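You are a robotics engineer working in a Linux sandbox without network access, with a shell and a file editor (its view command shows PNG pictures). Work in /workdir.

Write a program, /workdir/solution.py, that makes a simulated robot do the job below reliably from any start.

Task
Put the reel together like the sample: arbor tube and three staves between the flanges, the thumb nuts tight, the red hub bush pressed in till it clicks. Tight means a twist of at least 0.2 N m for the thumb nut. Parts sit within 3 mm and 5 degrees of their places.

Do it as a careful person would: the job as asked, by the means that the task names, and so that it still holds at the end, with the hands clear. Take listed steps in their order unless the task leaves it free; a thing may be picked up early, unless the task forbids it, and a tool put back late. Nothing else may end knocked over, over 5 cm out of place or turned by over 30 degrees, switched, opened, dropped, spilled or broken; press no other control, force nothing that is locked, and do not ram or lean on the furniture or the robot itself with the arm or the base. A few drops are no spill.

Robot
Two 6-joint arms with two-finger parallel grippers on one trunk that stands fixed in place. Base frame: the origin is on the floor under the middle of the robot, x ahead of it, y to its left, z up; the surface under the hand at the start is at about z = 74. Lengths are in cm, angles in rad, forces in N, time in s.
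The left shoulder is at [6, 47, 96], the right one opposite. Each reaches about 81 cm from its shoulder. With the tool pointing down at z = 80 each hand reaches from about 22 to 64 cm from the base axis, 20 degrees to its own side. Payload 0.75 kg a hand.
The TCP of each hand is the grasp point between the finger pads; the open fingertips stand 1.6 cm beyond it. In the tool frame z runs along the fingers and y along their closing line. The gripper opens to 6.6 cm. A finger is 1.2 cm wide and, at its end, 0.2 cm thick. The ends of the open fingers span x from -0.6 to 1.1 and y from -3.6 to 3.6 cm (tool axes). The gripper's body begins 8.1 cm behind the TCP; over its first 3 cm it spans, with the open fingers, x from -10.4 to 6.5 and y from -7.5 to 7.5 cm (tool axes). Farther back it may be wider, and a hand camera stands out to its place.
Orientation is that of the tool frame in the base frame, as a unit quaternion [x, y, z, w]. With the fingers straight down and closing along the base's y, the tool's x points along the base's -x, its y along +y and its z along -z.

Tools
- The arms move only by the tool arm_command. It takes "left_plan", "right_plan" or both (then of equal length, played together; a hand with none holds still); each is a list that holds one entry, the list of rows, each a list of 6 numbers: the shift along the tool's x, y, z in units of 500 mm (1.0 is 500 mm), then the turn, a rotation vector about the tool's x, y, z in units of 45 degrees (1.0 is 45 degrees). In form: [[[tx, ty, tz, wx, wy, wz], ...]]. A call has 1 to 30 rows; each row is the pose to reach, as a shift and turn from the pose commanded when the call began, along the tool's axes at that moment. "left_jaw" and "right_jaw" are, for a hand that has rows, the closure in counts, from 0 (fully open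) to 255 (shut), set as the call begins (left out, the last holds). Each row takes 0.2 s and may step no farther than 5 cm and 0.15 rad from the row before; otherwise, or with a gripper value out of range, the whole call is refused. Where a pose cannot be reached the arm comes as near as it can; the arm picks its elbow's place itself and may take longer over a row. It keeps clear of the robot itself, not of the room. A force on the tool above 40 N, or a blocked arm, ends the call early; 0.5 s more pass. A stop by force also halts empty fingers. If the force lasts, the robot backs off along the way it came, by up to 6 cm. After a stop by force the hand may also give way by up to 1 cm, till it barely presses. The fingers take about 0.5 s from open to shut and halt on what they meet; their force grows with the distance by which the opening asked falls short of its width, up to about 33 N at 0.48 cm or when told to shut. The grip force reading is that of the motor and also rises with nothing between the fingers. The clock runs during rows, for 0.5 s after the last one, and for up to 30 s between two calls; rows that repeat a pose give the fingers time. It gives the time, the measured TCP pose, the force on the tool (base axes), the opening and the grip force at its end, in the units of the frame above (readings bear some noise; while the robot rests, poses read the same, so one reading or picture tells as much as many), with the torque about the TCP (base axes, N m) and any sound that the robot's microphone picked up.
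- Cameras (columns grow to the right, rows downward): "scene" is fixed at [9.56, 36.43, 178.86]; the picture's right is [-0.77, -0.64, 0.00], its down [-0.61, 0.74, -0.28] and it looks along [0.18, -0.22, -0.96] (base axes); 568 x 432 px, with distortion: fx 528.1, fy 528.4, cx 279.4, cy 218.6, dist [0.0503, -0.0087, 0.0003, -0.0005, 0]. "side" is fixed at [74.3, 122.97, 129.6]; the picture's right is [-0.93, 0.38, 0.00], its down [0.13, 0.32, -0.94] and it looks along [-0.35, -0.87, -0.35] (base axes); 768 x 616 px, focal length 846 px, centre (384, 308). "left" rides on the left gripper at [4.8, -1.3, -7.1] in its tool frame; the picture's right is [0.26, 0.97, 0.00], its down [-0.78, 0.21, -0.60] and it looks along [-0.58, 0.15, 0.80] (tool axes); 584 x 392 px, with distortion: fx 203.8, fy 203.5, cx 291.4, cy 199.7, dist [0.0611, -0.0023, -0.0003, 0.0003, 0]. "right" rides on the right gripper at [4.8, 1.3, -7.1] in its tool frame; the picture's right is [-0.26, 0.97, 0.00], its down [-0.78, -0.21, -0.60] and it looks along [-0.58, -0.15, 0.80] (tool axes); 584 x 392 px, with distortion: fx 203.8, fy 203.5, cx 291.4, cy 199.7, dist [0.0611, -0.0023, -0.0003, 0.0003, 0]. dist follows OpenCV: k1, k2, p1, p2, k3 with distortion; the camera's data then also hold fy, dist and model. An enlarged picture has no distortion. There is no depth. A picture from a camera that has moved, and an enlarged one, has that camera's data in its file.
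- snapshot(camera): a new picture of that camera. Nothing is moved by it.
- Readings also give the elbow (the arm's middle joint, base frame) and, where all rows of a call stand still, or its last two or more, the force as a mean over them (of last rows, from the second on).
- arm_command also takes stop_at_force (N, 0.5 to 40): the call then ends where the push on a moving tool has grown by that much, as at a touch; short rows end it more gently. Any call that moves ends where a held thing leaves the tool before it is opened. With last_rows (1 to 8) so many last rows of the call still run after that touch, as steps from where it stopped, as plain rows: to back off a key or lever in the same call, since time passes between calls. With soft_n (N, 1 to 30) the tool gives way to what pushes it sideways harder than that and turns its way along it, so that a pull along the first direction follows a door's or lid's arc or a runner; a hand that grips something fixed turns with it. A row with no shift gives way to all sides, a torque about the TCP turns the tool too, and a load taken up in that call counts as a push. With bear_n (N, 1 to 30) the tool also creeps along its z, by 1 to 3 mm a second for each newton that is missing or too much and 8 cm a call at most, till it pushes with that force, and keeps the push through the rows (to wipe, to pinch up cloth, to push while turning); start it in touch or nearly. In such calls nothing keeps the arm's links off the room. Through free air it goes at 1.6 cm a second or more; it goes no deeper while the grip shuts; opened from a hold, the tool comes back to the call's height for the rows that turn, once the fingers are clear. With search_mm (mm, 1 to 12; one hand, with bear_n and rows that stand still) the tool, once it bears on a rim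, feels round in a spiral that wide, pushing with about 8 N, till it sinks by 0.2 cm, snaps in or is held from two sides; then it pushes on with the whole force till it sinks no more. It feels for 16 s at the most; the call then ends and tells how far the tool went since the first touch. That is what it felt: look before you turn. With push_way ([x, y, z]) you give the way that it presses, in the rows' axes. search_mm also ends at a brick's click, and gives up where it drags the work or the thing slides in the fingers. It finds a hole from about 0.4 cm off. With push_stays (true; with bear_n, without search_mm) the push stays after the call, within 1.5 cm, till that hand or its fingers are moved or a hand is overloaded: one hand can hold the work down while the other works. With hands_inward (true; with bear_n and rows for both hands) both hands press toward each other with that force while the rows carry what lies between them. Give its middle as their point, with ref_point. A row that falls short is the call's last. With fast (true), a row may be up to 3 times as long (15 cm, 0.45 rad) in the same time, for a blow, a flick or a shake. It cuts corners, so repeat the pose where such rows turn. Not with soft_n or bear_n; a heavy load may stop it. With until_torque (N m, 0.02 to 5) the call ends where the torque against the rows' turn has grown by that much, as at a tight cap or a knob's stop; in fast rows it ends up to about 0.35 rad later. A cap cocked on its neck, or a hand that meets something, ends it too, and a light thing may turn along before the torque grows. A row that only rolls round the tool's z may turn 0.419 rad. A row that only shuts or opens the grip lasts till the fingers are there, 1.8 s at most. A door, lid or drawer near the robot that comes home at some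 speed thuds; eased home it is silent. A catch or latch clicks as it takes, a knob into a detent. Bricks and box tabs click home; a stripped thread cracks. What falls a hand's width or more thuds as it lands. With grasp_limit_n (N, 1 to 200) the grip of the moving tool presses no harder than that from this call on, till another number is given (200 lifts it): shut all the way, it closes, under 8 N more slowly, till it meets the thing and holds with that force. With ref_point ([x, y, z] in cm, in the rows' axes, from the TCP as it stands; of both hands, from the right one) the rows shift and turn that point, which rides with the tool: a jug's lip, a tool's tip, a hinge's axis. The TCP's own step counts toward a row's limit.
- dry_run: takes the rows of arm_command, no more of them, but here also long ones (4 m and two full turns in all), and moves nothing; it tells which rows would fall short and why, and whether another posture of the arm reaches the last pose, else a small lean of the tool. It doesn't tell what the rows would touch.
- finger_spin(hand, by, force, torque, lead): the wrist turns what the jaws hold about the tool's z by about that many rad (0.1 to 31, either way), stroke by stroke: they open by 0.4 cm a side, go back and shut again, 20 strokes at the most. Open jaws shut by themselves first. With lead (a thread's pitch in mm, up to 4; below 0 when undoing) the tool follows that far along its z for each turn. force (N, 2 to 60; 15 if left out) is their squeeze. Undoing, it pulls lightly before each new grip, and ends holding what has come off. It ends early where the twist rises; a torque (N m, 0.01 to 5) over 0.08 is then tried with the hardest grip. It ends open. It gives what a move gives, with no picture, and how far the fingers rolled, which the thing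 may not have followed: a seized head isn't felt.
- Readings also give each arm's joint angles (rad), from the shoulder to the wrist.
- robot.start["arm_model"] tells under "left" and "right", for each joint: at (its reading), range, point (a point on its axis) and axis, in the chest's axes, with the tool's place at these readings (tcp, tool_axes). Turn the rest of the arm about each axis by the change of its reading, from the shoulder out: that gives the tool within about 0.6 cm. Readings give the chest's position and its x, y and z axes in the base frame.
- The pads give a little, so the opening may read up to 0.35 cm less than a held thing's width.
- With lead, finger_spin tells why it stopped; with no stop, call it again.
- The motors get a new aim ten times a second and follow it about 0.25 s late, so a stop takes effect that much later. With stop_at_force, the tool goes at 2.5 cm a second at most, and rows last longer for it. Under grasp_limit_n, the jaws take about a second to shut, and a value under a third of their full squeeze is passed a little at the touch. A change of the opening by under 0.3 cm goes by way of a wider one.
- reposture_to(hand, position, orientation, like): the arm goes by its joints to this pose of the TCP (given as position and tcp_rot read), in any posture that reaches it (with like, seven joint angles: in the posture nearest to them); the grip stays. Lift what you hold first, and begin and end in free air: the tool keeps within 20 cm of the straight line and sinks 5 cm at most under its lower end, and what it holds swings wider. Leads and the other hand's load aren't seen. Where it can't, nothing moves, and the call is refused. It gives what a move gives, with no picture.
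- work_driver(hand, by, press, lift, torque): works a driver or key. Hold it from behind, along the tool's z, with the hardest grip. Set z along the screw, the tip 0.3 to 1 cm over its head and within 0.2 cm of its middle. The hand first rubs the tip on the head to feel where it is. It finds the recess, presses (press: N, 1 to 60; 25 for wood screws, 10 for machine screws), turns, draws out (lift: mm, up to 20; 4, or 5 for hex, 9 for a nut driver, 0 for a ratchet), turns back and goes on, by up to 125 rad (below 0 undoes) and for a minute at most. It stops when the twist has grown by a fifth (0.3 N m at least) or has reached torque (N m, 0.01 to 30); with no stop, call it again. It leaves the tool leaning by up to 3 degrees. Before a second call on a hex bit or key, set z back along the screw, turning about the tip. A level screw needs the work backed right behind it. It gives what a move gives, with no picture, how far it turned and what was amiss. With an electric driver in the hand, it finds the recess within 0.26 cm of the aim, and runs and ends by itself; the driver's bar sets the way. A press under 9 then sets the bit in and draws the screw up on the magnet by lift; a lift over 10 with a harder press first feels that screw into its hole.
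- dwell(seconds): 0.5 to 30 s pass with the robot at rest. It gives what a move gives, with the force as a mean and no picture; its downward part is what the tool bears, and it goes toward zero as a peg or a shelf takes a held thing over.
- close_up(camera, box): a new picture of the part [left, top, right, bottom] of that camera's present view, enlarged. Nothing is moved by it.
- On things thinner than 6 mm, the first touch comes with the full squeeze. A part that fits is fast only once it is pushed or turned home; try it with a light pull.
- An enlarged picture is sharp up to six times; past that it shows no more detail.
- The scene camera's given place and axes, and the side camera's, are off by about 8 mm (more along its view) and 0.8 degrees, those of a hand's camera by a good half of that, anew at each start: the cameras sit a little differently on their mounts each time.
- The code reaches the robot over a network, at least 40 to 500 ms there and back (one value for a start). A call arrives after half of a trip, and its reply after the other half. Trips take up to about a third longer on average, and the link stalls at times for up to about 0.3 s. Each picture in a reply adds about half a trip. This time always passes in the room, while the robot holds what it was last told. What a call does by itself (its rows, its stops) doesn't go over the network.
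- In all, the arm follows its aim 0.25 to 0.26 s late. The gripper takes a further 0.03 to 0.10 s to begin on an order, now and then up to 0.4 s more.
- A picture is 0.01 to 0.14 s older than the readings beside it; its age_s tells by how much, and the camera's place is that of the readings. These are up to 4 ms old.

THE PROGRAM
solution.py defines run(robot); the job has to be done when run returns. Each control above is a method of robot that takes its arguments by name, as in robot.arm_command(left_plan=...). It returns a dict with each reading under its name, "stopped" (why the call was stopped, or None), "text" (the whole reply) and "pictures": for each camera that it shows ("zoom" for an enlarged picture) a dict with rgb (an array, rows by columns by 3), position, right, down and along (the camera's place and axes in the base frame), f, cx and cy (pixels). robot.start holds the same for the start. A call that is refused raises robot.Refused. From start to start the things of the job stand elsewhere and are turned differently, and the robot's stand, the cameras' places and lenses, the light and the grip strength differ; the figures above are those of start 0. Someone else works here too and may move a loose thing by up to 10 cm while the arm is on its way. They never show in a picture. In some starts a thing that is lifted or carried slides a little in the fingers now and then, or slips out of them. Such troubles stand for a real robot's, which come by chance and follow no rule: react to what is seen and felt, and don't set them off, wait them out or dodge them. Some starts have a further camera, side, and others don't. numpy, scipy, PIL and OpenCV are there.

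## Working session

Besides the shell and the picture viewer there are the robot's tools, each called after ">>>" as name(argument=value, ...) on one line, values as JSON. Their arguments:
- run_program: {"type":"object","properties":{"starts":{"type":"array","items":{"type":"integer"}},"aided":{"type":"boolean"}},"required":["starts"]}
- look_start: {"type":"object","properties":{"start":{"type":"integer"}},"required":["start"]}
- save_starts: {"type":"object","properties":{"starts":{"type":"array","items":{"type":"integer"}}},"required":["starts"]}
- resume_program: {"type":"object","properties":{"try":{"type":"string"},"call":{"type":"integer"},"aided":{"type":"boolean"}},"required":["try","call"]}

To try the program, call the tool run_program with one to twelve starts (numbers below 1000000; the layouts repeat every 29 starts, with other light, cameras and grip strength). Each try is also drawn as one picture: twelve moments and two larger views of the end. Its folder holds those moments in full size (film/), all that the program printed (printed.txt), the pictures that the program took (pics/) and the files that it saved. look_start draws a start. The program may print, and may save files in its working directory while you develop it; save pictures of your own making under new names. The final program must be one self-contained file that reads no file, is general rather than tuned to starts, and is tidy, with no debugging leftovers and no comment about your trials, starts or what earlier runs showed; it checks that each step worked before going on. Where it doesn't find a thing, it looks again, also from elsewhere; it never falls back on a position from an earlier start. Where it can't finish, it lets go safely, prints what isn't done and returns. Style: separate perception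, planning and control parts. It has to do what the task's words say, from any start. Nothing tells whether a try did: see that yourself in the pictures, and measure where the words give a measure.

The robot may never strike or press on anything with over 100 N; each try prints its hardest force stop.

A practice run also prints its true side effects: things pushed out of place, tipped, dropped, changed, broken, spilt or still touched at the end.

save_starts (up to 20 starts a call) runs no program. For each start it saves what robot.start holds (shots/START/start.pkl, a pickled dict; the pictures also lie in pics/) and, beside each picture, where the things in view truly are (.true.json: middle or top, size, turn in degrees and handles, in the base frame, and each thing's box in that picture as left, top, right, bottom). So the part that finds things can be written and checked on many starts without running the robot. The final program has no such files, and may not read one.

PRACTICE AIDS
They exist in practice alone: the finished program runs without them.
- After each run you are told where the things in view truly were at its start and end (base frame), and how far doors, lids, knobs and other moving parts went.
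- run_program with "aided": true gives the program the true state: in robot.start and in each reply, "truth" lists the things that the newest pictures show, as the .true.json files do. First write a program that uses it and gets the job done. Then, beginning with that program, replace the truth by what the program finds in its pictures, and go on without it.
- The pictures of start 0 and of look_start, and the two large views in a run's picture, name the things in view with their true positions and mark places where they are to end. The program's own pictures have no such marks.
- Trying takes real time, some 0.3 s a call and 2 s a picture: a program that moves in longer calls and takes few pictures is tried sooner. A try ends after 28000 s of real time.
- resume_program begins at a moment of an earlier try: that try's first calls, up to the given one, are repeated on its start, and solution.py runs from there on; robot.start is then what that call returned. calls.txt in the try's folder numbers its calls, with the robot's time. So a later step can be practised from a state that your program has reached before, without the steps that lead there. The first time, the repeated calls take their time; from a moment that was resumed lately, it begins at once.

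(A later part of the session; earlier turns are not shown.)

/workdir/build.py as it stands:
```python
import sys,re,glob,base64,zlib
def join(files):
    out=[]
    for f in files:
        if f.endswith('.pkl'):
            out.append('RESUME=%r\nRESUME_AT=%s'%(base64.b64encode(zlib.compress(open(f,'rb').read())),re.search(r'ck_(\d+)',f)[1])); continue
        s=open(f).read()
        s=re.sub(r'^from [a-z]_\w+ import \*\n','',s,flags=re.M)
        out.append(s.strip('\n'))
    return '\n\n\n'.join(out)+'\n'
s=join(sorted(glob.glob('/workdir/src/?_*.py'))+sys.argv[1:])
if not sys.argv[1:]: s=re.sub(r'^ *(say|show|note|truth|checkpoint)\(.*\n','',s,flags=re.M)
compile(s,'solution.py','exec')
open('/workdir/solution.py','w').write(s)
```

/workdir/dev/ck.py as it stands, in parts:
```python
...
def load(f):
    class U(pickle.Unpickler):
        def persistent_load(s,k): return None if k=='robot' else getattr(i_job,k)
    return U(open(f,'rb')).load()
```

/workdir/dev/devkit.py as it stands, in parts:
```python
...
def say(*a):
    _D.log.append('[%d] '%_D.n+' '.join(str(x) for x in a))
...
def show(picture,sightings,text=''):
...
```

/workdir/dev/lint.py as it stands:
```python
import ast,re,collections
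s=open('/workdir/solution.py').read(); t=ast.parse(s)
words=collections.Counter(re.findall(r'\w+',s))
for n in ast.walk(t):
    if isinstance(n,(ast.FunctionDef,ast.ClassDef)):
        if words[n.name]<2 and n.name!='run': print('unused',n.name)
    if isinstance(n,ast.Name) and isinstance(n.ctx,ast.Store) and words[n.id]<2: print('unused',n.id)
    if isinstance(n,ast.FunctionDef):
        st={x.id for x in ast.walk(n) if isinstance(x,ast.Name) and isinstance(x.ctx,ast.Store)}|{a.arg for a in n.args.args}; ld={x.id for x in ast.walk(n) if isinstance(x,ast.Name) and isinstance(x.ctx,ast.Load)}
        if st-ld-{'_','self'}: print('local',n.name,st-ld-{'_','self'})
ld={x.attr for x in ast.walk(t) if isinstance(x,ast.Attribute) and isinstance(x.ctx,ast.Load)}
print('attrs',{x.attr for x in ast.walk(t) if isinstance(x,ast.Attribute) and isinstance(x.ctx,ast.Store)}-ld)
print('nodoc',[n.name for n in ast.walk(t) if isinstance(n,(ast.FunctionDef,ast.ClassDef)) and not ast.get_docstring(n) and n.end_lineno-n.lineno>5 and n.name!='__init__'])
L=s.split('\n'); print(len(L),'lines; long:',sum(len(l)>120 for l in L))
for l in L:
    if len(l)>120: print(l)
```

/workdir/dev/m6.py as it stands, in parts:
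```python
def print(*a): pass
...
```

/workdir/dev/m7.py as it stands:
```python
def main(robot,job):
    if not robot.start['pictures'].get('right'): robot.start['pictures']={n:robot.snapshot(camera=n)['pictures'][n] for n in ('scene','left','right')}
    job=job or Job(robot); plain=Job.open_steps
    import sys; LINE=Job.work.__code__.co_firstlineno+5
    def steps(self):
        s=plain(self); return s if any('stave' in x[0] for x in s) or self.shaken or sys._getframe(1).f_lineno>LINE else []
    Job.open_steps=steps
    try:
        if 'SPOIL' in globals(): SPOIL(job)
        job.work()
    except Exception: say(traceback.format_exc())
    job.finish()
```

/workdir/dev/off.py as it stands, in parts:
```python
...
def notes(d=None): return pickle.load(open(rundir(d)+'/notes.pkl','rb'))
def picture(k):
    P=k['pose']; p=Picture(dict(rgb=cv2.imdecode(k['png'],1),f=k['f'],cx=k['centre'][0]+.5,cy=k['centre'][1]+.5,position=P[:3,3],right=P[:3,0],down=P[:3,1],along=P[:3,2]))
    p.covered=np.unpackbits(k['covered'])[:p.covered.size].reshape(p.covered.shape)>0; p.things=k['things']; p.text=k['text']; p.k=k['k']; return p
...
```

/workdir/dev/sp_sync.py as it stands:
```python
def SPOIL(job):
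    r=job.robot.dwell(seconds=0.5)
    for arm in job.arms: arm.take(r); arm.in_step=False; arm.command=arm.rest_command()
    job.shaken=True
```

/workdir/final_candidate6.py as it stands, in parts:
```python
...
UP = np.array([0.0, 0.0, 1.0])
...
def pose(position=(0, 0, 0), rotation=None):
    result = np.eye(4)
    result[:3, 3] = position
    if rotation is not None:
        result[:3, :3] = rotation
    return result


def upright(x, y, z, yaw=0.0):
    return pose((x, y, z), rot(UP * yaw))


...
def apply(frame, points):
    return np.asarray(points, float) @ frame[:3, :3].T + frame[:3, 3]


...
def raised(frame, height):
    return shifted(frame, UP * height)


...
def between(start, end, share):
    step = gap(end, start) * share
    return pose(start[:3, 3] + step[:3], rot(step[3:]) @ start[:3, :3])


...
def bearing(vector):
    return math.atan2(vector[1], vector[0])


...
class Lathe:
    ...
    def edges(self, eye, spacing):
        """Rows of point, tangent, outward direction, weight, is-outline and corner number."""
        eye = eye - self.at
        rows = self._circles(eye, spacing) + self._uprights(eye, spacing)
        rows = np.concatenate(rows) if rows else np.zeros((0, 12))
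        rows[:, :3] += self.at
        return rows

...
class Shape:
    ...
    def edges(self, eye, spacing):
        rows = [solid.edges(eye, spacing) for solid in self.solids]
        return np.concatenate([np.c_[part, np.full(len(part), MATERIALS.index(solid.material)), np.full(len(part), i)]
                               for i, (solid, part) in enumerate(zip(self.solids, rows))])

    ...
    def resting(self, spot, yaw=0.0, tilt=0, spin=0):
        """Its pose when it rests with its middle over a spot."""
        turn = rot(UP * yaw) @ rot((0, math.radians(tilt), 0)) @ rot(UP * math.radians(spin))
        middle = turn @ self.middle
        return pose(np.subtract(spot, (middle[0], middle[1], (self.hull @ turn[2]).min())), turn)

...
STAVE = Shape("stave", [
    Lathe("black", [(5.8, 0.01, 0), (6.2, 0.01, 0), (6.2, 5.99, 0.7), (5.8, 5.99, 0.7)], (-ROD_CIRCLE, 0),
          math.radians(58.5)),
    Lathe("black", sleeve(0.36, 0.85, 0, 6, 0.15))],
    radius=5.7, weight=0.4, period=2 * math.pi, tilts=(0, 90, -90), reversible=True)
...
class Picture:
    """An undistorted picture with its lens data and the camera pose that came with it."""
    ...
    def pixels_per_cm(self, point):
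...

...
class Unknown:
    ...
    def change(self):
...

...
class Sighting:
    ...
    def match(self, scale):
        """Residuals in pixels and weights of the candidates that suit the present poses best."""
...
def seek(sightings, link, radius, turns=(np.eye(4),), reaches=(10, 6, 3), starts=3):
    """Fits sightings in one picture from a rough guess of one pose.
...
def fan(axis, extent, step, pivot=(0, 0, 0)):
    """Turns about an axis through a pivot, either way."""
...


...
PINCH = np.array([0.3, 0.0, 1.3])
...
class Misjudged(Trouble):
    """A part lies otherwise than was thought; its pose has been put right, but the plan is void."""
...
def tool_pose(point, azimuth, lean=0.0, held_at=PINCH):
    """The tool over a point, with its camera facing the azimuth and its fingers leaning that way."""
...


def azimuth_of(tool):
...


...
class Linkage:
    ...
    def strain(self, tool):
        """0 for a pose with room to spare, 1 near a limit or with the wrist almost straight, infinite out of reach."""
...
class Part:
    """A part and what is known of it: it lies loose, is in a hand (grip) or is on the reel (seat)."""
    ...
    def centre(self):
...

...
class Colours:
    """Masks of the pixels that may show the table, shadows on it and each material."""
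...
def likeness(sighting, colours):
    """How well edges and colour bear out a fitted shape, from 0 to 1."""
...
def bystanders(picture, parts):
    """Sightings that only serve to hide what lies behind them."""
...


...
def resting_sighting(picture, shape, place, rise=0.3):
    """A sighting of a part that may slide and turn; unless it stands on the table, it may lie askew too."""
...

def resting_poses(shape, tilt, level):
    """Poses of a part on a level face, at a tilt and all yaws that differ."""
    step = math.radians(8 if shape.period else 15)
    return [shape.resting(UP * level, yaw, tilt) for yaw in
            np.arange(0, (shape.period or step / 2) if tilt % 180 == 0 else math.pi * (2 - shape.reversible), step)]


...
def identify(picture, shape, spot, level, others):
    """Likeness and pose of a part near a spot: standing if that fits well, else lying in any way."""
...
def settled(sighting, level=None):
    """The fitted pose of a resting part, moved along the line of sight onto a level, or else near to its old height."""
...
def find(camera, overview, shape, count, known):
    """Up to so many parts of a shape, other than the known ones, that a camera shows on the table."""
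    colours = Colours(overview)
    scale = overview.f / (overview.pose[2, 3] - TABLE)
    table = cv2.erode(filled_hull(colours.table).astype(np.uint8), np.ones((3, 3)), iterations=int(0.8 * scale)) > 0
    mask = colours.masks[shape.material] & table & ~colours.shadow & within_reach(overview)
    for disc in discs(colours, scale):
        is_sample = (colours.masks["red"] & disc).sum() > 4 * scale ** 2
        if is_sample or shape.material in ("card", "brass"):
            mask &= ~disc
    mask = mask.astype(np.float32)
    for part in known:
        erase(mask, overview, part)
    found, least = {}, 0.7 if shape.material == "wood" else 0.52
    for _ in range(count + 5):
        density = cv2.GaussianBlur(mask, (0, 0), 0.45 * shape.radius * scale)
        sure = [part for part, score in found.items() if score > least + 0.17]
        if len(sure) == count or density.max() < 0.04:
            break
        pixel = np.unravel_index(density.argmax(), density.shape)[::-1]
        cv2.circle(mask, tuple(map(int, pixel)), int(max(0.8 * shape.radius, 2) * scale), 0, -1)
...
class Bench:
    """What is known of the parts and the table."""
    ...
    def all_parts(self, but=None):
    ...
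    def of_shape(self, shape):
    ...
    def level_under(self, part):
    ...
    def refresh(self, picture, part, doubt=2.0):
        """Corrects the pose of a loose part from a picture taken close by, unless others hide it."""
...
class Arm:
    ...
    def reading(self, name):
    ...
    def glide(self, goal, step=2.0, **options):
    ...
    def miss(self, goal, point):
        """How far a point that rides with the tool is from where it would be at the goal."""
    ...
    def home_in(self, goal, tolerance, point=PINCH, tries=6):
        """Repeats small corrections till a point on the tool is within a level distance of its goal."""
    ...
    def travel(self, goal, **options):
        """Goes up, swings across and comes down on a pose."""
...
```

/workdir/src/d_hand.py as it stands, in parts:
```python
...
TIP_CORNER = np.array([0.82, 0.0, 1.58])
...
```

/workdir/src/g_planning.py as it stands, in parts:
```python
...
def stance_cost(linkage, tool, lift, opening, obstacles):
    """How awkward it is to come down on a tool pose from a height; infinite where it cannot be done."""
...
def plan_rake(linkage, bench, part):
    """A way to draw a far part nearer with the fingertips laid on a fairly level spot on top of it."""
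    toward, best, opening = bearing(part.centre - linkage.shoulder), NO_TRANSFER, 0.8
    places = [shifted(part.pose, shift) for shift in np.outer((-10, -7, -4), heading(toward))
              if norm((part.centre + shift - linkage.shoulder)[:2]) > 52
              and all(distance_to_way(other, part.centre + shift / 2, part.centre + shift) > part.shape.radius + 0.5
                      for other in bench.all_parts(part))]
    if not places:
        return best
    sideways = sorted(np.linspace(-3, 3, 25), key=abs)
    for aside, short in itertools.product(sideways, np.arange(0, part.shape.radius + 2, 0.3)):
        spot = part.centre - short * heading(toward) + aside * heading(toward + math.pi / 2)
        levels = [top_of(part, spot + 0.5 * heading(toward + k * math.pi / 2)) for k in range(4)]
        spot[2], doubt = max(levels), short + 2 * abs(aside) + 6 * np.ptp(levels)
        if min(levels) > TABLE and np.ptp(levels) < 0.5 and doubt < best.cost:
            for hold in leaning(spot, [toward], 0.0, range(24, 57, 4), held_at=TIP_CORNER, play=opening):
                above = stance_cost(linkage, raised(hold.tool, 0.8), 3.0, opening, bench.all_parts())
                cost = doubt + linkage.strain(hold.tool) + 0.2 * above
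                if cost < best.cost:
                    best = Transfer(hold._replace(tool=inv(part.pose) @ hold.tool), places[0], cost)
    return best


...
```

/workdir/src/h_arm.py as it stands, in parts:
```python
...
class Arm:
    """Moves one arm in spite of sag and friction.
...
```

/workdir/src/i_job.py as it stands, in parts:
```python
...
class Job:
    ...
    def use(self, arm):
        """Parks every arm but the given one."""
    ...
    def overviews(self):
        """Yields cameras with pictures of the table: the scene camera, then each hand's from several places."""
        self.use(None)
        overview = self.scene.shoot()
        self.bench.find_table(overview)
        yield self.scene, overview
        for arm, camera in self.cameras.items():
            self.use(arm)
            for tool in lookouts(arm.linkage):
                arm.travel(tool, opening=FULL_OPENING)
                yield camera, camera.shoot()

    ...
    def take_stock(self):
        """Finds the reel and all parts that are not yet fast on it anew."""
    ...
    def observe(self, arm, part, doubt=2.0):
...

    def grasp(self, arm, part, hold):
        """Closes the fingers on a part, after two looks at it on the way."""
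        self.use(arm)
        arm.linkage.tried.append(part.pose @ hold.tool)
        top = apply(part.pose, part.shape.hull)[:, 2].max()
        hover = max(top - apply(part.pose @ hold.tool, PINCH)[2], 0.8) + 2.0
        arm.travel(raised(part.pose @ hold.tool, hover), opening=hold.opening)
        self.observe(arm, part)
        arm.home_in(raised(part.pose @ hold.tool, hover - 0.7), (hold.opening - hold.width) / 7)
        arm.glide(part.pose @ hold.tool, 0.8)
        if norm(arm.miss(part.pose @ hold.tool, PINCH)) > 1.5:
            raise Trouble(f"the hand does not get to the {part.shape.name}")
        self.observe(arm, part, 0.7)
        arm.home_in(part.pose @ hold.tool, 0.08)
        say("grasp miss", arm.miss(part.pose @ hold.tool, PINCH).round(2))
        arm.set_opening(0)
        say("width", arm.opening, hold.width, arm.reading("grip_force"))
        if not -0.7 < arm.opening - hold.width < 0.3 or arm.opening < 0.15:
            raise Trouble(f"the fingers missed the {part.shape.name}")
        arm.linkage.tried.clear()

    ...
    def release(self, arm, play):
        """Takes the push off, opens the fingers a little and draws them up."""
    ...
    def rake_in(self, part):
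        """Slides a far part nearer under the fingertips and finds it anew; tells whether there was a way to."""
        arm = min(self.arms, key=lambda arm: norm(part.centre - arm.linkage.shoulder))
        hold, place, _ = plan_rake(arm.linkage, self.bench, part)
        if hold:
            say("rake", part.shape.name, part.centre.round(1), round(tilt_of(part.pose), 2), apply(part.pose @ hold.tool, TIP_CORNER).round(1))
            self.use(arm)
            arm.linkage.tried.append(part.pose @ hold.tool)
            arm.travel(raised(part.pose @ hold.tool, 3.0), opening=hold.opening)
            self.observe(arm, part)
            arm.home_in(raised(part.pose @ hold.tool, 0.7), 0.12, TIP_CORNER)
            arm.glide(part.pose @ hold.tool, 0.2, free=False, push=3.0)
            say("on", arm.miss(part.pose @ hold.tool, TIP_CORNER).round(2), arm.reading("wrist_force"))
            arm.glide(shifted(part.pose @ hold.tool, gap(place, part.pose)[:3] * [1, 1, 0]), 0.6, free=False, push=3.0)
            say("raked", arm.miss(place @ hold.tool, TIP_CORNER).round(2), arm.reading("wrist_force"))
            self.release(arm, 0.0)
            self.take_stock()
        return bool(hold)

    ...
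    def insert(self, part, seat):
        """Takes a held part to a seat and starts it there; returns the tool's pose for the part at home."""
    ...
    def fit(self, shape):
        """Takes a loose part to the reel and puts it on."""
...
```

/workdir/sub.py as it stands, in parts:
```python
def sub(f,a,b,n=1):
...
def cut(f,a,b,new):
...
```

View /workdir/view/a.png

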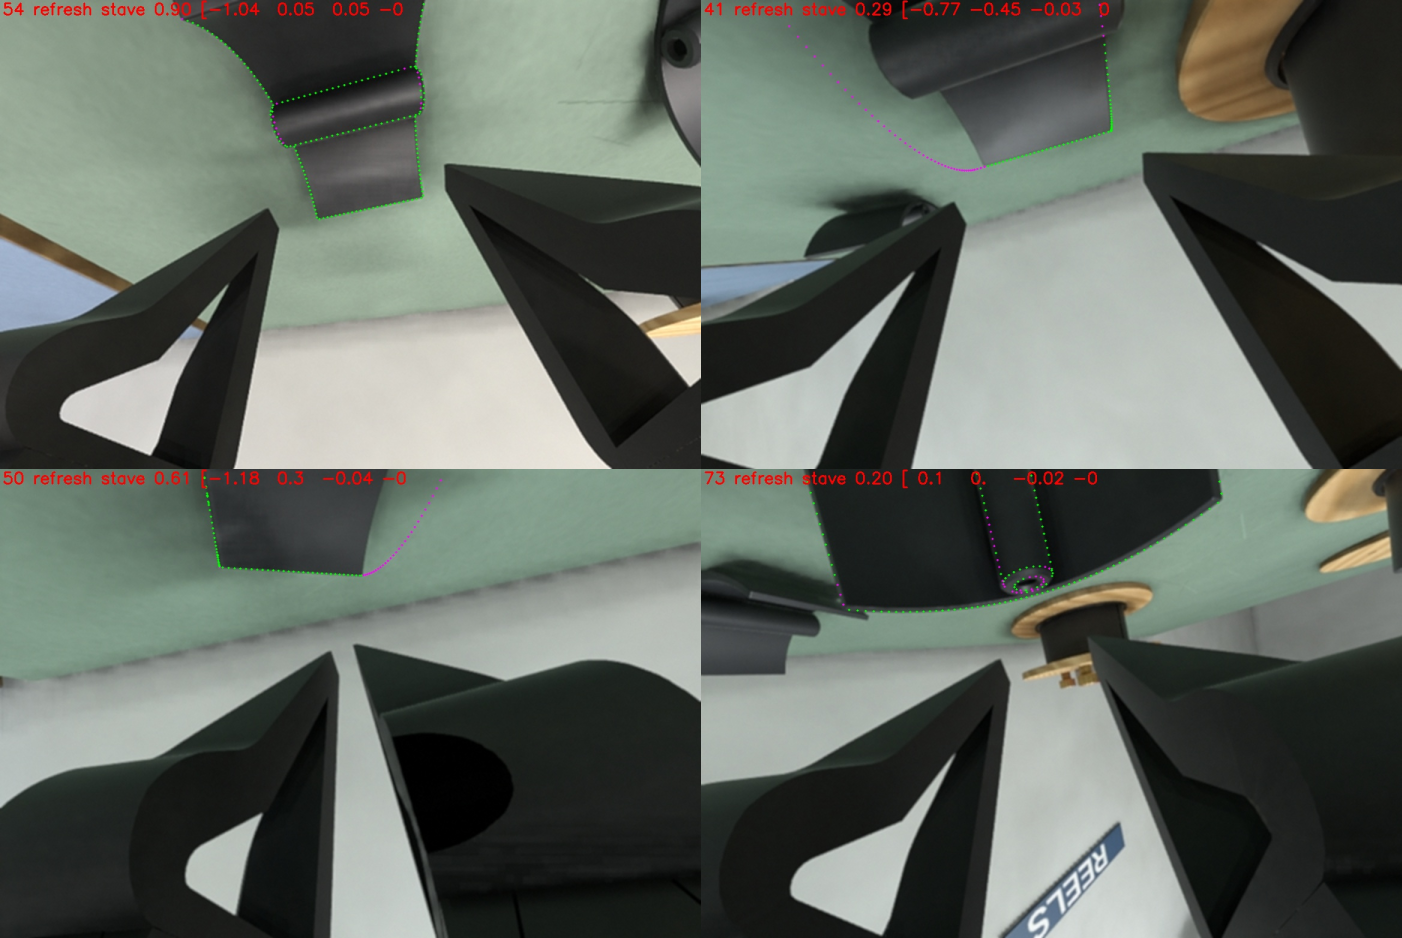

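```bash
cd /workdir && sed -n '/^class Colours/,/^def resting_sighting/p' final_candidate6.py | grep -v '^$' | head -n 75; grep -n "def refresh" -A 26 src/f_sight.py; cat dev/off.py | head -30; ./L runs/063_start330 | awk -F'[][]' '($2>=350 && $2<=383)' | grep "find stave"
```

```text
class Colours:
    """Masks of the pixels that may show the table, shadows on it and each material."""
    def __init__(self, picture):
        red, green, blue = np.moveaxis(picture.tones, 2, 0)
        greenness, warmth = green - (red + blue) / 2, red - blue
        greenish = (greenness > 0.04) & (green > red + 0.03) & (np.abs(warmth) < 0.15)
        if greenish.sum() < 100:
            greenish = ~picture.covered
        else:
            greenish &= greenness > 0.5 * np.percentile(greenness[greenish], 85)
        warmth = warmth - np.clip(np.median(warmth[greenish]), -0.1, 0.1)
        light = green - np.median(green[greenish])
        usual = np.median(greenness[greenish])
        self.table = (greenness > 0.55 * usual) & (np.abs(warmth) < 0.1) & (light > -0.6)
        self.shadow = (greenness > 0.7 * usual) & (np.abs(warmth) < 0.14) & (light < -0.28)
        ruddy = (red - green > 0.2) & (red - green > 2.2 * (green - blue))
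        warm = (warmth > 0.14) & ~ruddy
        masks = {"red": ruddy, "wood": warm & (light > -0.3), "black": (light < -0.28) & ~warm & ~ruddy,
                 "card": warm & (red - green > 0.06), "brass": warm | ((light > 0.2) & ~self.table & ~ruddy)}
        self.masks = {name: mask & ~picture.covered for name, mask in masks.items()}
def opened(mask, size):
    size = max(int(size), 1) | 1
    return cv2.morphologyEx(mask.astype(np.uint8), cv2.MORPH_OPEN,
                            cv2.getStructuringElement(cv2.MORPH_ELLIPSE, (size, size))) > 0
def filled_hull(mask):
    """The convex hull of a mask's large patches."""
    _, labels, stats, _ = cv2.connectedComponentsWithStats(opened(mask, 7).astype(np.uint8))
    result = np.zeros(mask.shape, np.uint8)
    if len(stats) > 1:
        large = 1 + np.flatnonzero(stats[1:, -1] > 0.2 * stats[1:, -1].max())
        cv2.fillConvexPoly(result, cv2.convexHull(cv2.findNonZero(np.isin(labels, large).astype(np.uint8))), 1)
    return result > 0
def share_in(mask, picture, pixels):
    column, row = np.rint(pixels[picture.shows(pixels, 0)]).astype(int).T
    return mask[row, column].sum() / (len(row) + 1)
def likeness(sighting, colours):
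    """How well edges and colour bear out a fitted shape, from 0 to 1."""
    if len(sighting.miss) < 12:
        return 0.0
    pixels, across = sighting.outline(sighting.in_camera())
    rim = (sighting.edges[:, 10] > 0) & (sighting.edges[:, 12] == MATERIALS.index(sighting.shape.material))
    coloured = share_in(colours.masks[sighting.shape.material], sighting.picture, (pixels - 2.5 * across)[rim])
    return support([sighting]) * min(1.0, coloured / 0.6)
def bystanders(picture, parts):
    """Sightings that only serve to hide what lies behind them."""
    return [Sighting(picture, [Unknown(picture.pose)], part.shape, [Unknown(part.pose)], used=False) for part in parts]
def mostly_hidden(picture, part, others):
    """Tells whether other parts should hide most of a part's edges in a picture."""
    own, *rest = bystanders(picture, [part] + others)
    own.trace([own])
    whole = len(own.edges)
    own.trace([own] + rest)
    return len(own.edges) < 0.35 * whole
def already_known(picture, part, others):
    """Tells whether a part lines up, in a picture, with another of its shape."""
    return any(norm(picture.point_at(picture.pixels_of(other.centre), part.centre[2]) - part.centre) < 1.3
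               for other in others if other.shape is part.shape)
def resting_sighting(picture, shape, place, rise=0.3):
215:    def refresh(self, picture, part, doubt=2.0):
216-        """Corrects the pose of a loose part from a picture taken close by, unless others hide it."""
217-        near = [other for other in self.all_parts(part) if norm(other.centre - part.centre) < 25]
218-        if mostly_hidden(picture, part, near):
219-            say("HIDDEN", part.shape.name)
220-            return
221-        sighting = resting_sighting(picture, part.shape, part.pose)
222-        seek([sighting] + bystanders(picture, near), sighting.place[0], doubt * picture.pixels_per_cm(part.centre),
223-             fan(UP, doubt / 10 if part.shape.period or not part.standing else 0, 0.05))
224-        score, place = likeness(sighting, Colours(picture)), settled(sighting)
225-        show(picture, [sighting], f"refresh {part.shape.name} {score:.2f} {sighting.place[0].change().round(2)}")
226-        if score < 0.77:
227-            rival = identify(picture, part.shape, part.centre, self.level_under(part), near)
228-            say("rival", rival[0])
229-            if rival[0] > max(score + 0.03, 0.58):
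230-                score, place = rival
231-        if score < 0.52:
232-            self.vacant.append(part)
233-            raise Trouble(f"the {part.shape.name} is not where it was")
234-        turns = [(norm(gap(like, part.pose)[3:]), like) for like in part.shape.like_poses(place)]
235-        turn, part.pose = min(turns, key=lambda option: option[0])
236-        if turn > 0.35:
237-            raise Misjudged(f"the {part.shape.name} lies otherwise than it seemed")
238-
239-    def reel_sightings(self, picture, link):
240-        camera = [Unknown(picture.pose)]
241-        return [Sighting(picture, camera, LOWER, [link])] + [
from viz import *; from g_planning import *; import pickle,glob,builtins
builtins.say=lambda*a:print(*a); builtins.note=lambda*a,**k:None
SHOWN=[]
def _show(p,S,t=''): SHOWN.append((p,list(S),t))
builtins.show=_show
SHAPES={s.name:s for s in(LOWER,UPPER,TUBE,STAVE,NUT,BUSH)}
def rundir(d=None):
    return sorted(glob.glob('/workdir/runs/%s*'%(d or '')))[-1]
def notes(d=None): return pickle.load(open(rundir(d)+'/notes.pkl','rb'))
def picture(k):
    P=k['pose']; p=Picture(dict(rgb=cv2.imdecode(k['png'],1),f=k['f'],cx=k['centre'][0]+.5,cy=k['centre'][1]+.5,position=P[:3,3],right=P[:3,0],down=P[:3,1],along=P[:3,2]))
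    p.covered=np.unpackbits(k['covered'])[:p.covered.size].reshape(p.covered.shape)>0; p.things=k['things']; p.text=k['text']; p.k=k['k']; return p
def pics(d=None): return {k['k']:k for kind,n,k in notes(d) if kind=='pic'}
def sights(p):
    S=[Sighting(p,[Unknown(p.pose)],SHAPES[n],[Unknown(T)]) for n,T,G,u in p.things]; fit(S,(3,)); return S
def crop(p,S,c,r,size=600,gamma=.6,text=None):
    q=p.pixels_of(c); h=r*p.pixels_per_cm(c); s=size/(2*h)
    M=np.array([[s,0,size/2-s*q[0]],[0,s,size/2-s*q[1]]]); im=cv2.warpAffine((255*(p.rgb[...,::-1]/255.)**gamma).astype(np.uint8),M,(size,size),flags=cv2.INTER_CUBIC)
    for x in S:
        if x.picture is p and len(x.edges):
            px,_=x.outline(x.in_camera()); ok=np.abs(x.miss)<1.3*x.tolerance() if len(x.miss)==len(px) else np.zeros(len(px),bool)
            for a,o in zip(px*s+M[:,2],ok): cv2.circle(im,tuple((a*8).round().astype(int).tolist()),12,(0,255,0) if o else (255,0,255),-1,cv2.LINE_AA,3)
    if text: cv2.putText(im,text,(4,16),0,0.5,(0,255,255),1)
    return im
if __name__=='__main__':
    # off.py RUN radius k... : crops around the origin of the last thing
    P=pics(sys.argv[1].strip('-')); ims=[]
    for k in sys.argv[3:]:
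        p=picture(P[int(k)]); ims.append(crop(p,sights(p),p.things[-1][1][:3,3],float(sys.argv[2]),text=k))
    mont(ims,min(len(ims),2 if len(ims)<5 else 3),'/workdir/view/a.png',1 if len(ims)<5 else .7)
[361] find stave [ 73. -36. 77.] 0.73 1.57
[362] find stave [ 57. -31. 77.] 0.92 0.0
[382] find stave [66. -8. 77.] 0.53 0.0
[383] find stave [26. 6. 77.] 0.08 1.53
```

```bash
cd /workdir && grep -n "def grasp" -A 12 src/i_job.py && cat > /tmp/e.py <<'E'
import sys; sys.path.insert(0,'/workdir')
from sub import *
sub('src/e_finding.py','(green > red + 0.03) & (np.abs(warmth) < 0.15)','(green > red + 0.03) & (np.abs(warmth) < 0.15) & ~picture.covered')
sub('src/e_finding.py','''            mask &= ~disc
''','''            mask &= ~disc
        if is_sample and shape is STAVE:
            table &= ~disc
''')
cut('src/f_sight.py','''        sighting = resting_sighting(picture, part.shape, part.pose)
        seek([sighting] + bystanders(picture, near)''','        if score < 0.52:','''        score, place = match_near(picture, part.shape, part.pose, doubt, near)
        if score < 0.77:
            level = self.level_under(part)
            rivals = [identify(picture, part.shape, part.centre, level, near)]
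            if part.shape is STAVE and not part.standing:
                # From above, a stave on its back looks much like one on its edges.
                ways = [STAVE.resting((*part.centre[:2], level), bearing(part.pose[:3, 2]), tilt) for tilt in (90, -90)]
                rivals += [match_near(picture, STAVE, way, doubt, near) for way in ways]
            rival = max(rivals, key=lambda match: match[0])
            say("rival", [round(match[0], 2) for match in rivals])
            if rival[0] > max(score + 0.03, 0.58):
                score, place = rival
''')
sub('src/e_finding.py','def resting_poses(','''def match_near(picture, shape, place, doubt, others):
    """Likeness and pose of the best fit of a resting shape within about a doubt of a pose."""
    sighting = resting_sighting(picture, shape, place)
    turn = doubt / 10 if shape.period or not Part(shape, place).standing else 0
    seek([sighting] + bystanders(picture, others), sighting.place[0],
         doubt * picture.pixels_per_cm(apply(place, shape.middle)), fan(UP, turn, 0.05))
    show(picture, [sighting], f"refresh {shape.name} {likeness(sighting, Colours(picture)):.2f} {sighting.place[0].change().round(2)}")
    return likeness(sighting, Colours(picture)), settled(sighting)


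def resting_poses(''')
cut('src/i_job.py','    def grasp(','        arm.home_in(raised(part.pose @ hold.tool, hover - 0.7)','''    def approach(self, arm, part, hold, height):
        """Brings the hand to a height over a hold and has a close look at the part."""
        self.use(arm)
        arm.linkage.tried.append(part.pose @ hold.tool)
        arm.travel(raised(part.pose @ hold.tool, height), opening=hold.opening)
        self.observe(arm, part)
        if not part.standing and stance_cost(arm.linkage, part.pose @ hold.tool, 0.0, hold.opening, []) == math.inf:
            raise Misjudged(f"the hold does not suit the {part.shape.name} as it lies")

    def grasp(self, arm, part, hold):
        """Closes the fingers on a part, after two looks at it on the way."""
        top = apply(part.pose, part.shape.hull)[:, 2].max()
        hover = max(top - apply(part.pose @ hold.tool, PINCH)[2], 0.8) + 2.0
        self.approach(arm, part, hold, hover)
''')
cut('src/i_job.py','''            self.use(arm)
            arm.linkage.tried.append''','            self.release(arm, 0.0)\n            self.take_stock()','''            self.approach(arm, part, hold, 2.5)
            touch = part.pose @ hold.tool
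            arm.home_in(raised(touch, 0.7), 0.12, TIP_CORNER)
            arm.glide(touch, 0.2, free=False, push=3.0)
            say("on", arm.miss(touch, TIP_CORNER).round(2), arm.reading("wrist_force"))
            end = np.r_[apply(place @ hold.tool, TIP_CORNER)[:2], apply(touch, TIP_CORNER)[2]]
            arm.glide(tool_pose(end, azimuth_of(touch), 0.6, TIP_CORNER), 0.6, free=False, push=3.0)
            say("raked", (end - apply(arm.tool, TIP_CORNER)).round(2), arm.reading("wrist_force"))
''')
sub('src/g_planning.py','''                above = stance_cost(linkage, raised(hold.tool, 0.8), 3.0, opening, bench.all_parts())
                cost = doubt + linkage.strain(hold.tool) + 0.2 * above
''','''                cost = doubt + 0.15 * (stance_cost(linkage, raised(hold.tool, 0.8), 3.0, opening, bench.all_parts())
                                       + stance_cost(linkage, hold.tool, 0.0, opening, []))
''')
E
python /tmp/e.py; python build.py; python dev/lint.py; cp solution.py /tmp/new.py; cp final_candidate6.py solution.py; cp final_candidate6.py /tmp/old.py; grep -n "^class Part" -A 26 /tmp/new.py | grep -A2 "def standing\|def centre"; cat > /tmp/t.py <<'E'
import sys,pickle,glob,cv2,numpy as np
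from multiprocessing import Pool
sys.path.insert(0,'/tmp')
import old,new
def one(k):
    out=[]
    for M in (old,new):
        P=k['pose']; p=M.Picture(dict(rgb=cv2.imdecode(k['png'],1),f=k['f'],cx=k['centre'][0]+.5,cy=k['centre'][1]+.5,position=P[:3,3],right=P[:3,0],down=P[:3,1],along=P[:3,2]))
        p.covered=np.unpackbits(k['covered'])[:p.covered.size].reshape(p.covered.shape)>0
        n,T,G,u=k['things'][0]; sh={s.name:s for s in (M.UPPER,M.TUBE,M.STAVE,M.NUT,M.BUSH)}[n]
        s=M.resting_sighting(p,sh,T); M.fit([s],(3,)); sc=M.likeness(s,M.Colours(p))
        res=''
        if sc<0.77:
            b=M.Bench(); b.reel=M.Part(M.LOWER,M.upright(0,90,74)); part=M.Part(sh,G); b.parts=[part]
            try: b.refresh(p,part); res='ok'
            except M.Trouble as t: res=str(t)[-22:]
            res+=' %.1f'%part.centre[2]
        out.append((round(float(sc),2),res))
    return k['run'],k['k'],n,out
K=[]
for d in sorted(glob.glob('/workdir/runs/063*')+glob.glob('/workdir/runs/057*')):
    K+=[dict(k,run=d[-12:]) for kind,n,k in pickle.load(open(d+'/notes.pkl','rb')) if kind=='pic' and k['text'].startswith('refresh')]
print(len(K))
for r in Pool(8).map(one,K):
    if abs(r[3][0][0]-r[3][1][0])>0.03 or r[3][0][1]!=r[3][1][1]: print(r)
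E
timeout 550 python /tmp/t.py
```

```text
118:    def grasp(self, arm, part, hold):
119-        """Closes the fingers on a part, after two looks at it on the way."""
120-        self.use(arm)
121-        arm.linkage.tried.append(part.pose @ hold.tool)
122-        top = apply(part.pose, part.shape.hull)[:, 2].max()
123-        hover = max(top - apply(part.pose @ hold.tool, PINCH)[2], 0.8) + 2.0
124-        arm.travel(raised(part.pose @ hold.tool, hover), opening=hold.opening)
125-        self.observe(arm, part)
126-        arm.home_in(raised(part.pose @ hold.tool, hover - 0.7), (hold.opening - hold.width) / 7)
127-        arm.glide(part.pose @ hold.tool, 0.8)
128-        if norm(arm.miss(part.pose @ hold.tool, PINCH)) > 1.5:
129-            raise Trouble(f"the hand does not get to the {part.shape.name}")
130-        self.observe(arm, part, 0.7)
local hides {'eye'}
local hides {'eye'}
attrs set()
nodoc ['edges']
2382 lines; long: 0
853-    def centre(self):
854-        return apply(self.pose, self.shape.middle)
855-
--
857-    def standing(self):
858-        return (abs(self.pose[2, 2]) if self.shape.reversible else self.pose[2, 2]) > 0.99
859-
417
('063_start330', 41, 'stave', [(0.28, 've is not where it was 76.0'), (0.31, 'herwise than it seemed 75.1')])
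('063_start330', 53, 'stave', [(0.3, 've is not where it was 76.0'), (0.33, 'herwise than it seemed 75.1')])
('063_start330', 67, 'stave', [(0.65, 'ok 75.1'), (0.84, '')])
('063_start330', 73, 'stave', [(0.21, 've is not where it was 77.0'), (0.76, 'ok 77.0')])
```

```bash
cd /workdir && sed -i "s/if not robot.start\['pictures'\]/if not job and not robot.start['pictures']/" dev/m7.py && python build.py dev/devkit.py dev/sp_sync.py dev/m7.py runs/063_start351/ck_256.pkl
```

```text
(no output)
```

>>> resume_program(try="060_start351", call=246)

```text
start 351: the program ran to its end; ended at 1053 s after 302 calls; force stops 0; side effects: none; picture: runs/064_start351/film.png
truly, at the start (base frame, cm): lower reel flange middle [53.5, 1.4, 78.6], turned -104.0 degrees; arbor tube middle [45.8, -16.2, 77.6], turned -71.0 degrees; upper reel flange middle [49.5, 32.7, 75.3], turned -83.0 degrees; barrel stave middle [66.8, -18.3, 77.0], turned -92.0 degrees; barrel stave middle [50.9, -24.5, 77.0], turned -116.0 degrees; barrel stave middle [46.4, -32.2, 77.0], turned -95.0 degrees; hub bush middle [37.0, 8.9, 75.2], turned -90.0 degrees; thumb nut middle [36.2, -9.9, 75.2], turned 173.0 degrees; thumb nut middle [39.2, -26.9, 75.2], turned -31.0 degrees; thumb nut middle [38.6, -37.7, 75.2], turned -139.0 degrees
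truly, at the end (base frame, cm): lower reel flange middle [43.1, -9.5, 78.6], turned -108.0 degrees; arbor tube middle [43.1, -9.5, 78.1], turned -91.0 degrees; upper reel flange middle [49.5, 32.7, 75.3], turned -83.0 degrees; barrel stave middle [42.2, -4.9, 77.9], turned 102.0 degrees; barrel stave middle [39.7, -12.5, 77.9], turned -139.0 degrees; barrel stave middle [47.4, -11.0, 77.9], turned -19.0 degrees; hub bush middle [37.0, 8.9, 75.2], turned -90.0 degrees; thumb nut middle [47.8, -47.3, 75.3], turned 30.0 degrees; thumb nut middle [39.2, -26.9, 75.2], turned -31.0 degrees; thumb nut middle [38.6, -37.7, 75.2], turned -139.0 degrees
```

```bash
cd /workdir && ./L | grep "runs\|refresh\|rake\|\] on \|\] move\|TROUBLE\|RESULT\|Error" | cut -c1-100; python build.py dev/devkit.py dev/m7.py runs/063_start351/ck_256.pkl
```

```text
/workdir/runs/064_start351
[268] rake stave [ 74.1 -14.5 75.3] 1.57 [ 73. -15.6 76.1]
[272] v5 refresh stave 0.81 [-0.38 -0.01 -0.04 -0.02 0. -0.01]
[279] on [ 0. 0.03 -0. ] [-2.9, -1.2, 3.6]
[280] raked [0.51 0.13 0.6 ] [-2.6, -1.8, 0.5]
[295] rake stave [ 73.9 -14.4 75.3] 1.57 [ 72.8 -15.5 76.1]
[298] v10 refresh stave 0.75 [-0.47 0.06 -0.03 -0.02 -0.01 -0.04]
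[298] v11 refresh stave 0.82 [-0.4 -0.02 0.06 -0.13 -0.1 -0. ]
[298] v12 refresh stave 0.14 [-0.03 1.61 0.13 0.03 0. -0.02]
[301] on [-0.02 0.13 0.04] [2.9, 1.0, 2.0]
[302] raked [0.45 0.16 0.71] [1.3, 0.1, -0.2]
[317] rake stave [ 73.9 -14.4 75.2] 1.57 [ 72.8 -15.5 76.1]
[320] v17 refresh stave 0.84 [-0.39 0.02 -0.01 -0.05 -0.03 -0.02]
[323] on [ 0.01 0.05 -0. ] [-0.2, -0.1, 3.3]
[324] raked [0.6 0.04 0.73] [-0.8, -1.0, -0.7]
[339] rake stave [ 73.7 -14.5 75.2] 1.57 [ 72.8 -15.5 76.1]
[342] v22 refresh stave 0.88 [-0.41 0.03 -0.01 -0.05 -0.03 -0.02]
[344] on [-0.18 -0.11 -0. ] [1.7, 2.1, 3.2]
[345] raked [0.37 0.14 0.71] [3.6, 2.0, -2.2]
[360] rake stave [ 73.7 -14.7 75.2] 1.57 [ 73. -15.3 76.1]
[363] v27 refresh stave 0.87 [-0.41 0.02 -0.01 -0.05 -0.03 -0.02]
[365] on [-0.13 0.06 0. ] [0.9, -1.0, 2.5]
[366] raked [0.34 0.06 0.63] [-0.1, 0.0, 0.6]
[381] TROUBLE there is no way to take the stave to the reel
[392] rake stave [ 73.6 -14.7 75.2] 1.57 [ 72.9 -15.3 76.1]
[395] v36 refresh stave 0.87 [-0.41 0.05 -0.01 -0.05 -0.03 -0.02]
[402] on [-0.09 0.11 0.03] [0.7, -0.1, 3.3]
[403] raked [0.44 0.01 0.78] [-1.4, 0.2, 0.2]
[418] rake stave [ 73.5 -14.9 75.2] 1.57 [ 72.8 -15.5 76.1]
[421] v41 refresh stave 0.84 [-0.38 0.02 0.01 -0.05 -0.04 -0.02]
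[425] on [-0.18 -0.04 0.04] [4.4, 2.7, 2.4]
[426] raked [0.34 0.09 0.73] [-0.3, -1.6, -0.5]
[441] rake stave [ 73.4 -14.9 75.2] 1.57 [ 73. -15.4 76.1]
[444] v46 refresh stave 0.86 [-0.4 0.02 -0.01 -0.05 -0.04 -0.02]
[447] on [-0.11 0.06 -0.04] [4.5, 3.9, 2.3]
[448] raked [0.57 0.14 0.91] [-0.1, -0.7, -1.1]
[463] rake stave [ 73.1 -15. 76. ] 1.57 [ 71.2 -15.9 77.2]
[466] v51 refresh stave 0.23 [ 3. -2.48 0.11 0.01 -0.03 0.03]
[466] v52 refresh stave 0.82 [-0.23 -0.05 -0.03 -0.12 -0.13 -0.02]
[466] v53 refresh stave 0.28 [ 2.98 -2.47 0.1 0.01 -0.04 0.05]
[466] TROUBLE the stave lies otherwise than it seemed
[467] rake stave [ 72.9 -15.1 75.2] 1.57 [ 72.6 -15.2 76. ]
[469] v54 refresh stave 0.88 [-0.06 0.01 0.06 -0.01 0. -0. ]
[474] on [ 0.02 0.19 -0.01] [0.8, -0.3, 3.0]
[475] raked [ 0.55 -0.04 0.73] [-0.6, -0.2, -0.7]
[490] rake stave [ 72.8 -14.8 76.3] 1.6 [ 72.8 -14.8 77.5]
[493] v59 refresh stave 0.18 [ 3.56 -2.2 0.14 0.02 -0.03 0.14]
[493] v60 refresh stave 0.89 [-0.28 -0.04 0.04 -0.13 -0.11 -0.02]
[493] v61 refresh stave 0.28 [ 3.48 -2.7 0.25 0.01 0.01 -0.01]
[493] TROUBLE the stave lies otherwise than it seemed
[494] move stave 1.56 0.0 [ 56. -34. 74.] 1.7
[496] v62 refresh stave 0.83 [-0.04 -0.03 -0. -0. 0.01 0. ]
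[502] v63 refresh stave 0.77 [ 0.02 0.03 -0.01 0.01 0.01 0.01]
[517] v65 refresh stave 0.65 [-0.11 0.21 -0.02 -0. -0. 0.04]
[519] v66 refresh stave 0.90 [ 0.07 0.11 -0.01 0. 0. -0.01]
[522] v67 refresh stave 0.88 [-0.02 0.02 0.02 0. 0. -0. ]
[558] RESULT ['fit the upper flange', 'fit the thumb nut', 'fit the thumb nut', 'fit the thumb nut',
```

>>> resume_program(try="063_start351", call=256)

```text
start 351: the program ran to its end; ended at 702 s after 140 calls; force stops 0; side effects: none; picture: runs/065_start351/film.png
truly, at the start (base frame, cm): lower reel flange middle [53.5, 1.4, 78.6], turned -104.0 degrees; arbor tube middle [45.8, -16.2, 77.6], turned -71.0 degrees; upper reel flange middle [49.5, 32.7, 75.3], turned -83.0 degrees; barrel stave middle [66.8, -18.3, 77.0], turned -92.0 degrees; barrel stave middle [50.9, -24.5, 77.0], turned -116.0 degrees; barrel stave middle [46.4, -32.2, 77.0], turned -95.0 degrees; hub bush middle [37.0, 8.9, 75.2], turned -90.0 degrees; thumb nut middle [36.2, -9.9, 75.2], turned 173.0 degrees; thumb nut middle [39.2, -26.9, 75.2], turned -31.0 degrees; thumb nut middle [38.6, -37.7, 75.2], turned -139.0 degrees
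truly, at the end (base frame, cm): lower reel flange middle [42.8, -9.3, 78.6], turned -105.0 degrees; arbor tube middle [42.8, -9.2, 78.1], turned -88.0 degrees; upper reel flange middle [49.5, 32.7, 75.3], turned -83.0 degrees; barrel stave middle [39.6, -12.4, 77.9], turned -134.0 degrees; barrel stave middle [41.6, -4.8, 77.9], turned 106.0 degrees; barrel stave middle [47.3, -10.4, 77.9], turned -15.0 degrees; hub bush middle [37.0, 8.9, 75.2], turned -90.0 degrees; thumb nut middle [47.7, -40.9, 75.2], turned 159.0 degrees; thumb nut middle [39.2, -26.9, 75.2], turned -31.0 degrees; thumb nut middle [38.6, -37.7, 75.2], turned -139.0 degrees
```

```bash
cd /workdir && cp final_candidate6.py solution.py; ./L | grep "runs\|rake\|\] on \|\] move\|TROUBLE\|RESULT\|Error" | cut -c1-100
```

```text
/workdir/runs/065_start351
[257] move stave 1.57 1.57 [ 54. -33. 75.] 6.0
[259] TROUBLE the hold does not suit the stave as it lies
[260] move stave 1.57 1.57 [ 58. -39. 75.] 6.0
[280] move stave 1.57 3.14 [ 53. -30. 80.] 1.7
[330] move stave 1.56 1.57 [ 54. -32. 75.] 6.0
[346] move stave 1.57 3.14 [ 55. -29. 80.] 1.7
[396] RESULT ['fit the upper flange', 'fit the thumb nut', 'fit the thumb nut', 'fit the thumb nut',
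```

```bash
cd /workdir && for s in 350 330; do grep -h "STOCK\|\] rake " runs/063_start$s/log.txt | sed "s/('\(ange\|bush\| nut\|tube\)[^)]*),\? \?//g" | cut -c1-150 | grep -A1 "rake"; done; cat > dev/m8.py <<'E'
def main(robot,job):
    SPOIL(job); job.take_stock(); plain=Arm.glide; arm=job.right
    for force,step in ((7.0,0.6),(7.0,0.25),(11.0,0.4)):
        def glide(self,goal,s=2.0,**o):
            if o.get('push'):
                o['push']=force
                if s==0.6:
                    start=self.tool
                    for sh in (0.05,0.12,0.25,0.5):
                        if step==0.25: plain(self,between(start,goal,sh),step,**o); say('mid',apply(self.tool,TIP_CORNER).round(2),self.reading('wrist_force'))
            return plain(self,goal,s,**o)
        Arm.glide=glide
        for _ in range(2):
            part=[p for p in job.bench.of_shape(STAVE) if p.loose][0]
            try: say('FORCE',force,job.rake_in(part)); break
            except Trouble as t: say('TROUBLE',t)
        say('NOW',[p.centre.round(1) for p in job.bench.of_shape(STAVE) if p.loose])
E
python build.py dev/devkit.py dev/sp_sync.py dev/m8.py runs/063_start351/ck_256.pkl
```

```text
[248] rake stave [ 69.5 -19.5  75.3] 1.57 [ 68.4 -19.1  76.1]
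[266] STOCK [('tave', 69.2, -20.0, 75.2, 1.57), ]
[223] rake stave [ 77.2 -37.5  76. ] 1.57 [ 77.2 -37.5  77.2]
[244] STOCK [('tave', 67.7, -19.6, 76.0, 1.57), ('tave', 77.2, -37.5, 76.0, 1.57), ]
--
[282] rake stave [ 77.2 -37.5  76. ] 1.57 [ 77.2 -37.5  77.2]
[306] STOCK [('tave', 67.6, -19.6, 76.2, 1.55), ('tave', 76.2, -38.0, 76.0, 1.57), ]
--
[383] rake stave [ 76.2 -38.   76. ] 1.57 [ 74.4 -38.3  77.1]
[403] STOCK [('tave', 55.5, -29.7, 77.0, 0.0), ('tave', 70.8, -37.0, 75.3, 1.54), ]
```

>>> resume_program(try="060_start351", call=246)

```text
start 351: the program ran to its end; ended at 630 s after 86 calls; force stops 0; side effects: none; picture: runs/066_start351/film.png
truly, at the start (base frame, cm): lower reel flange middle [53.5, 1.4, 78.6], turned -104.0 degrees; arbor tube middle [45.8, -16.2, 77.6], turned -71.0 degrees; upper reel flange middle [49.5, 32.7, 75.3], turned -83.0 degrees; barrel stave middle [66.8, -18.3, 77.0], turned -92.0 degrees; barrel stave middle [50.9, -24.5, 77.0], turned -116.0 degrees; barrel stave middle [46.4, -32.2, 77.0], turned -95.0 degrees; hub bush middle [37.0, 8.9, 75.2], turned -90.0 degrees; thumb nut middle [36.2, -9.9, 75.2], turned 173.0 degrees; thumb nut middle [39.2, -26.9, 75.2], turned -31.0 degrees; thumb nut middle [38.6, -37.7, 75.2], turned -139.0 degrees
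truly, at the end (base frame, cm): lower reel flange middle [43.2, -9.4, 78.6], turned -109.0 degrees; arbor tube middle [43.2, -9.4, 78.1], turned -91.0 degrees; upper reel flange middle [49.5, 32.7, 75.3], turned -83.0 degrees; barrel stave middle [71.0, -17.4, 77.0], turned 45.0 degrees; barrel stave middle [39.8, -12.4, 77.9], turned -139.0 degrees; barrel stave middle [47.5, -10.9, 77.9], turned -19.0 degrees; hub bush middle [37.0, 8.9, 75.2], turned -90.0 degrees; thumb nut middle [47.8, -47.3, 75.3], turned 30.0 degrees; thumb nut middle [39.2, -26.9, 75.2], turned -31.0 degrees; thumb nut middle [38.6, -37.7, 75.2], turned -139.0 degrees
```

```bash
cd /workdir && cp final_candidate6.py solution.py; ./L | grep "runs\|rake\|\] on \|\] mid\|TROUBLE\|NOW\|FORCE\|Error" | cut -c1-100
```

```text
/workdir/runs/066_start351
[267] rake stave [ 74.1 -14.5 75.3] 1.57 [ 73. -15.6 76.1]
[275] on [-0.04 -0.05 0.04] [-3.0, -1.2, 8.0]
[276] raked [1.02 0.37 1.89] [0.5, -0.4, -0.4]
[291] FORCE 7.0 True
[291] NOW [array([ 74. , -14.3, 75.2])]
[291] rake stave [ 74. -14.3 75.2] 1.57 [ 72.9 -15.4 76.1]
[301] on [0.01 0.03 0.05] [5.0, 3.5, 5.8]
[302] mid [ 71.82 -16. 76.05] [-4.1, -3.1, 7.5]
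[303] mid [ 70.55 -16.27 74.77] [-4.9, -2.8, 2.4]
[304] mid [ 69.5 -17.01 74.28] [1.3, 0.1, 0.3]
[305] mid [ 67.27 -17.97 74.32] [0.0, -1.2, 0.0]
[306] raked [0.91 0.65 1.58] [-1.2, -1.3, 0.4]
[321] FORCE 7.0 True
[321] NOW [array([ 74.3, -14.2, 75.2])]
[321] rake stave [ 74.3 -14.2 75.2] 1.57 [ 73. -15.7 76.1]
[326] on [-0.1 -0.14 0.12] [1.3, 1.0, 10.7]
[327] raked [1.17 0.41 1.96] [-4.4, -2.3, 3.9]
[342] FORCE 11.0 True
[342] NOW [array([ 71.7, -17. , 77. ])]
```

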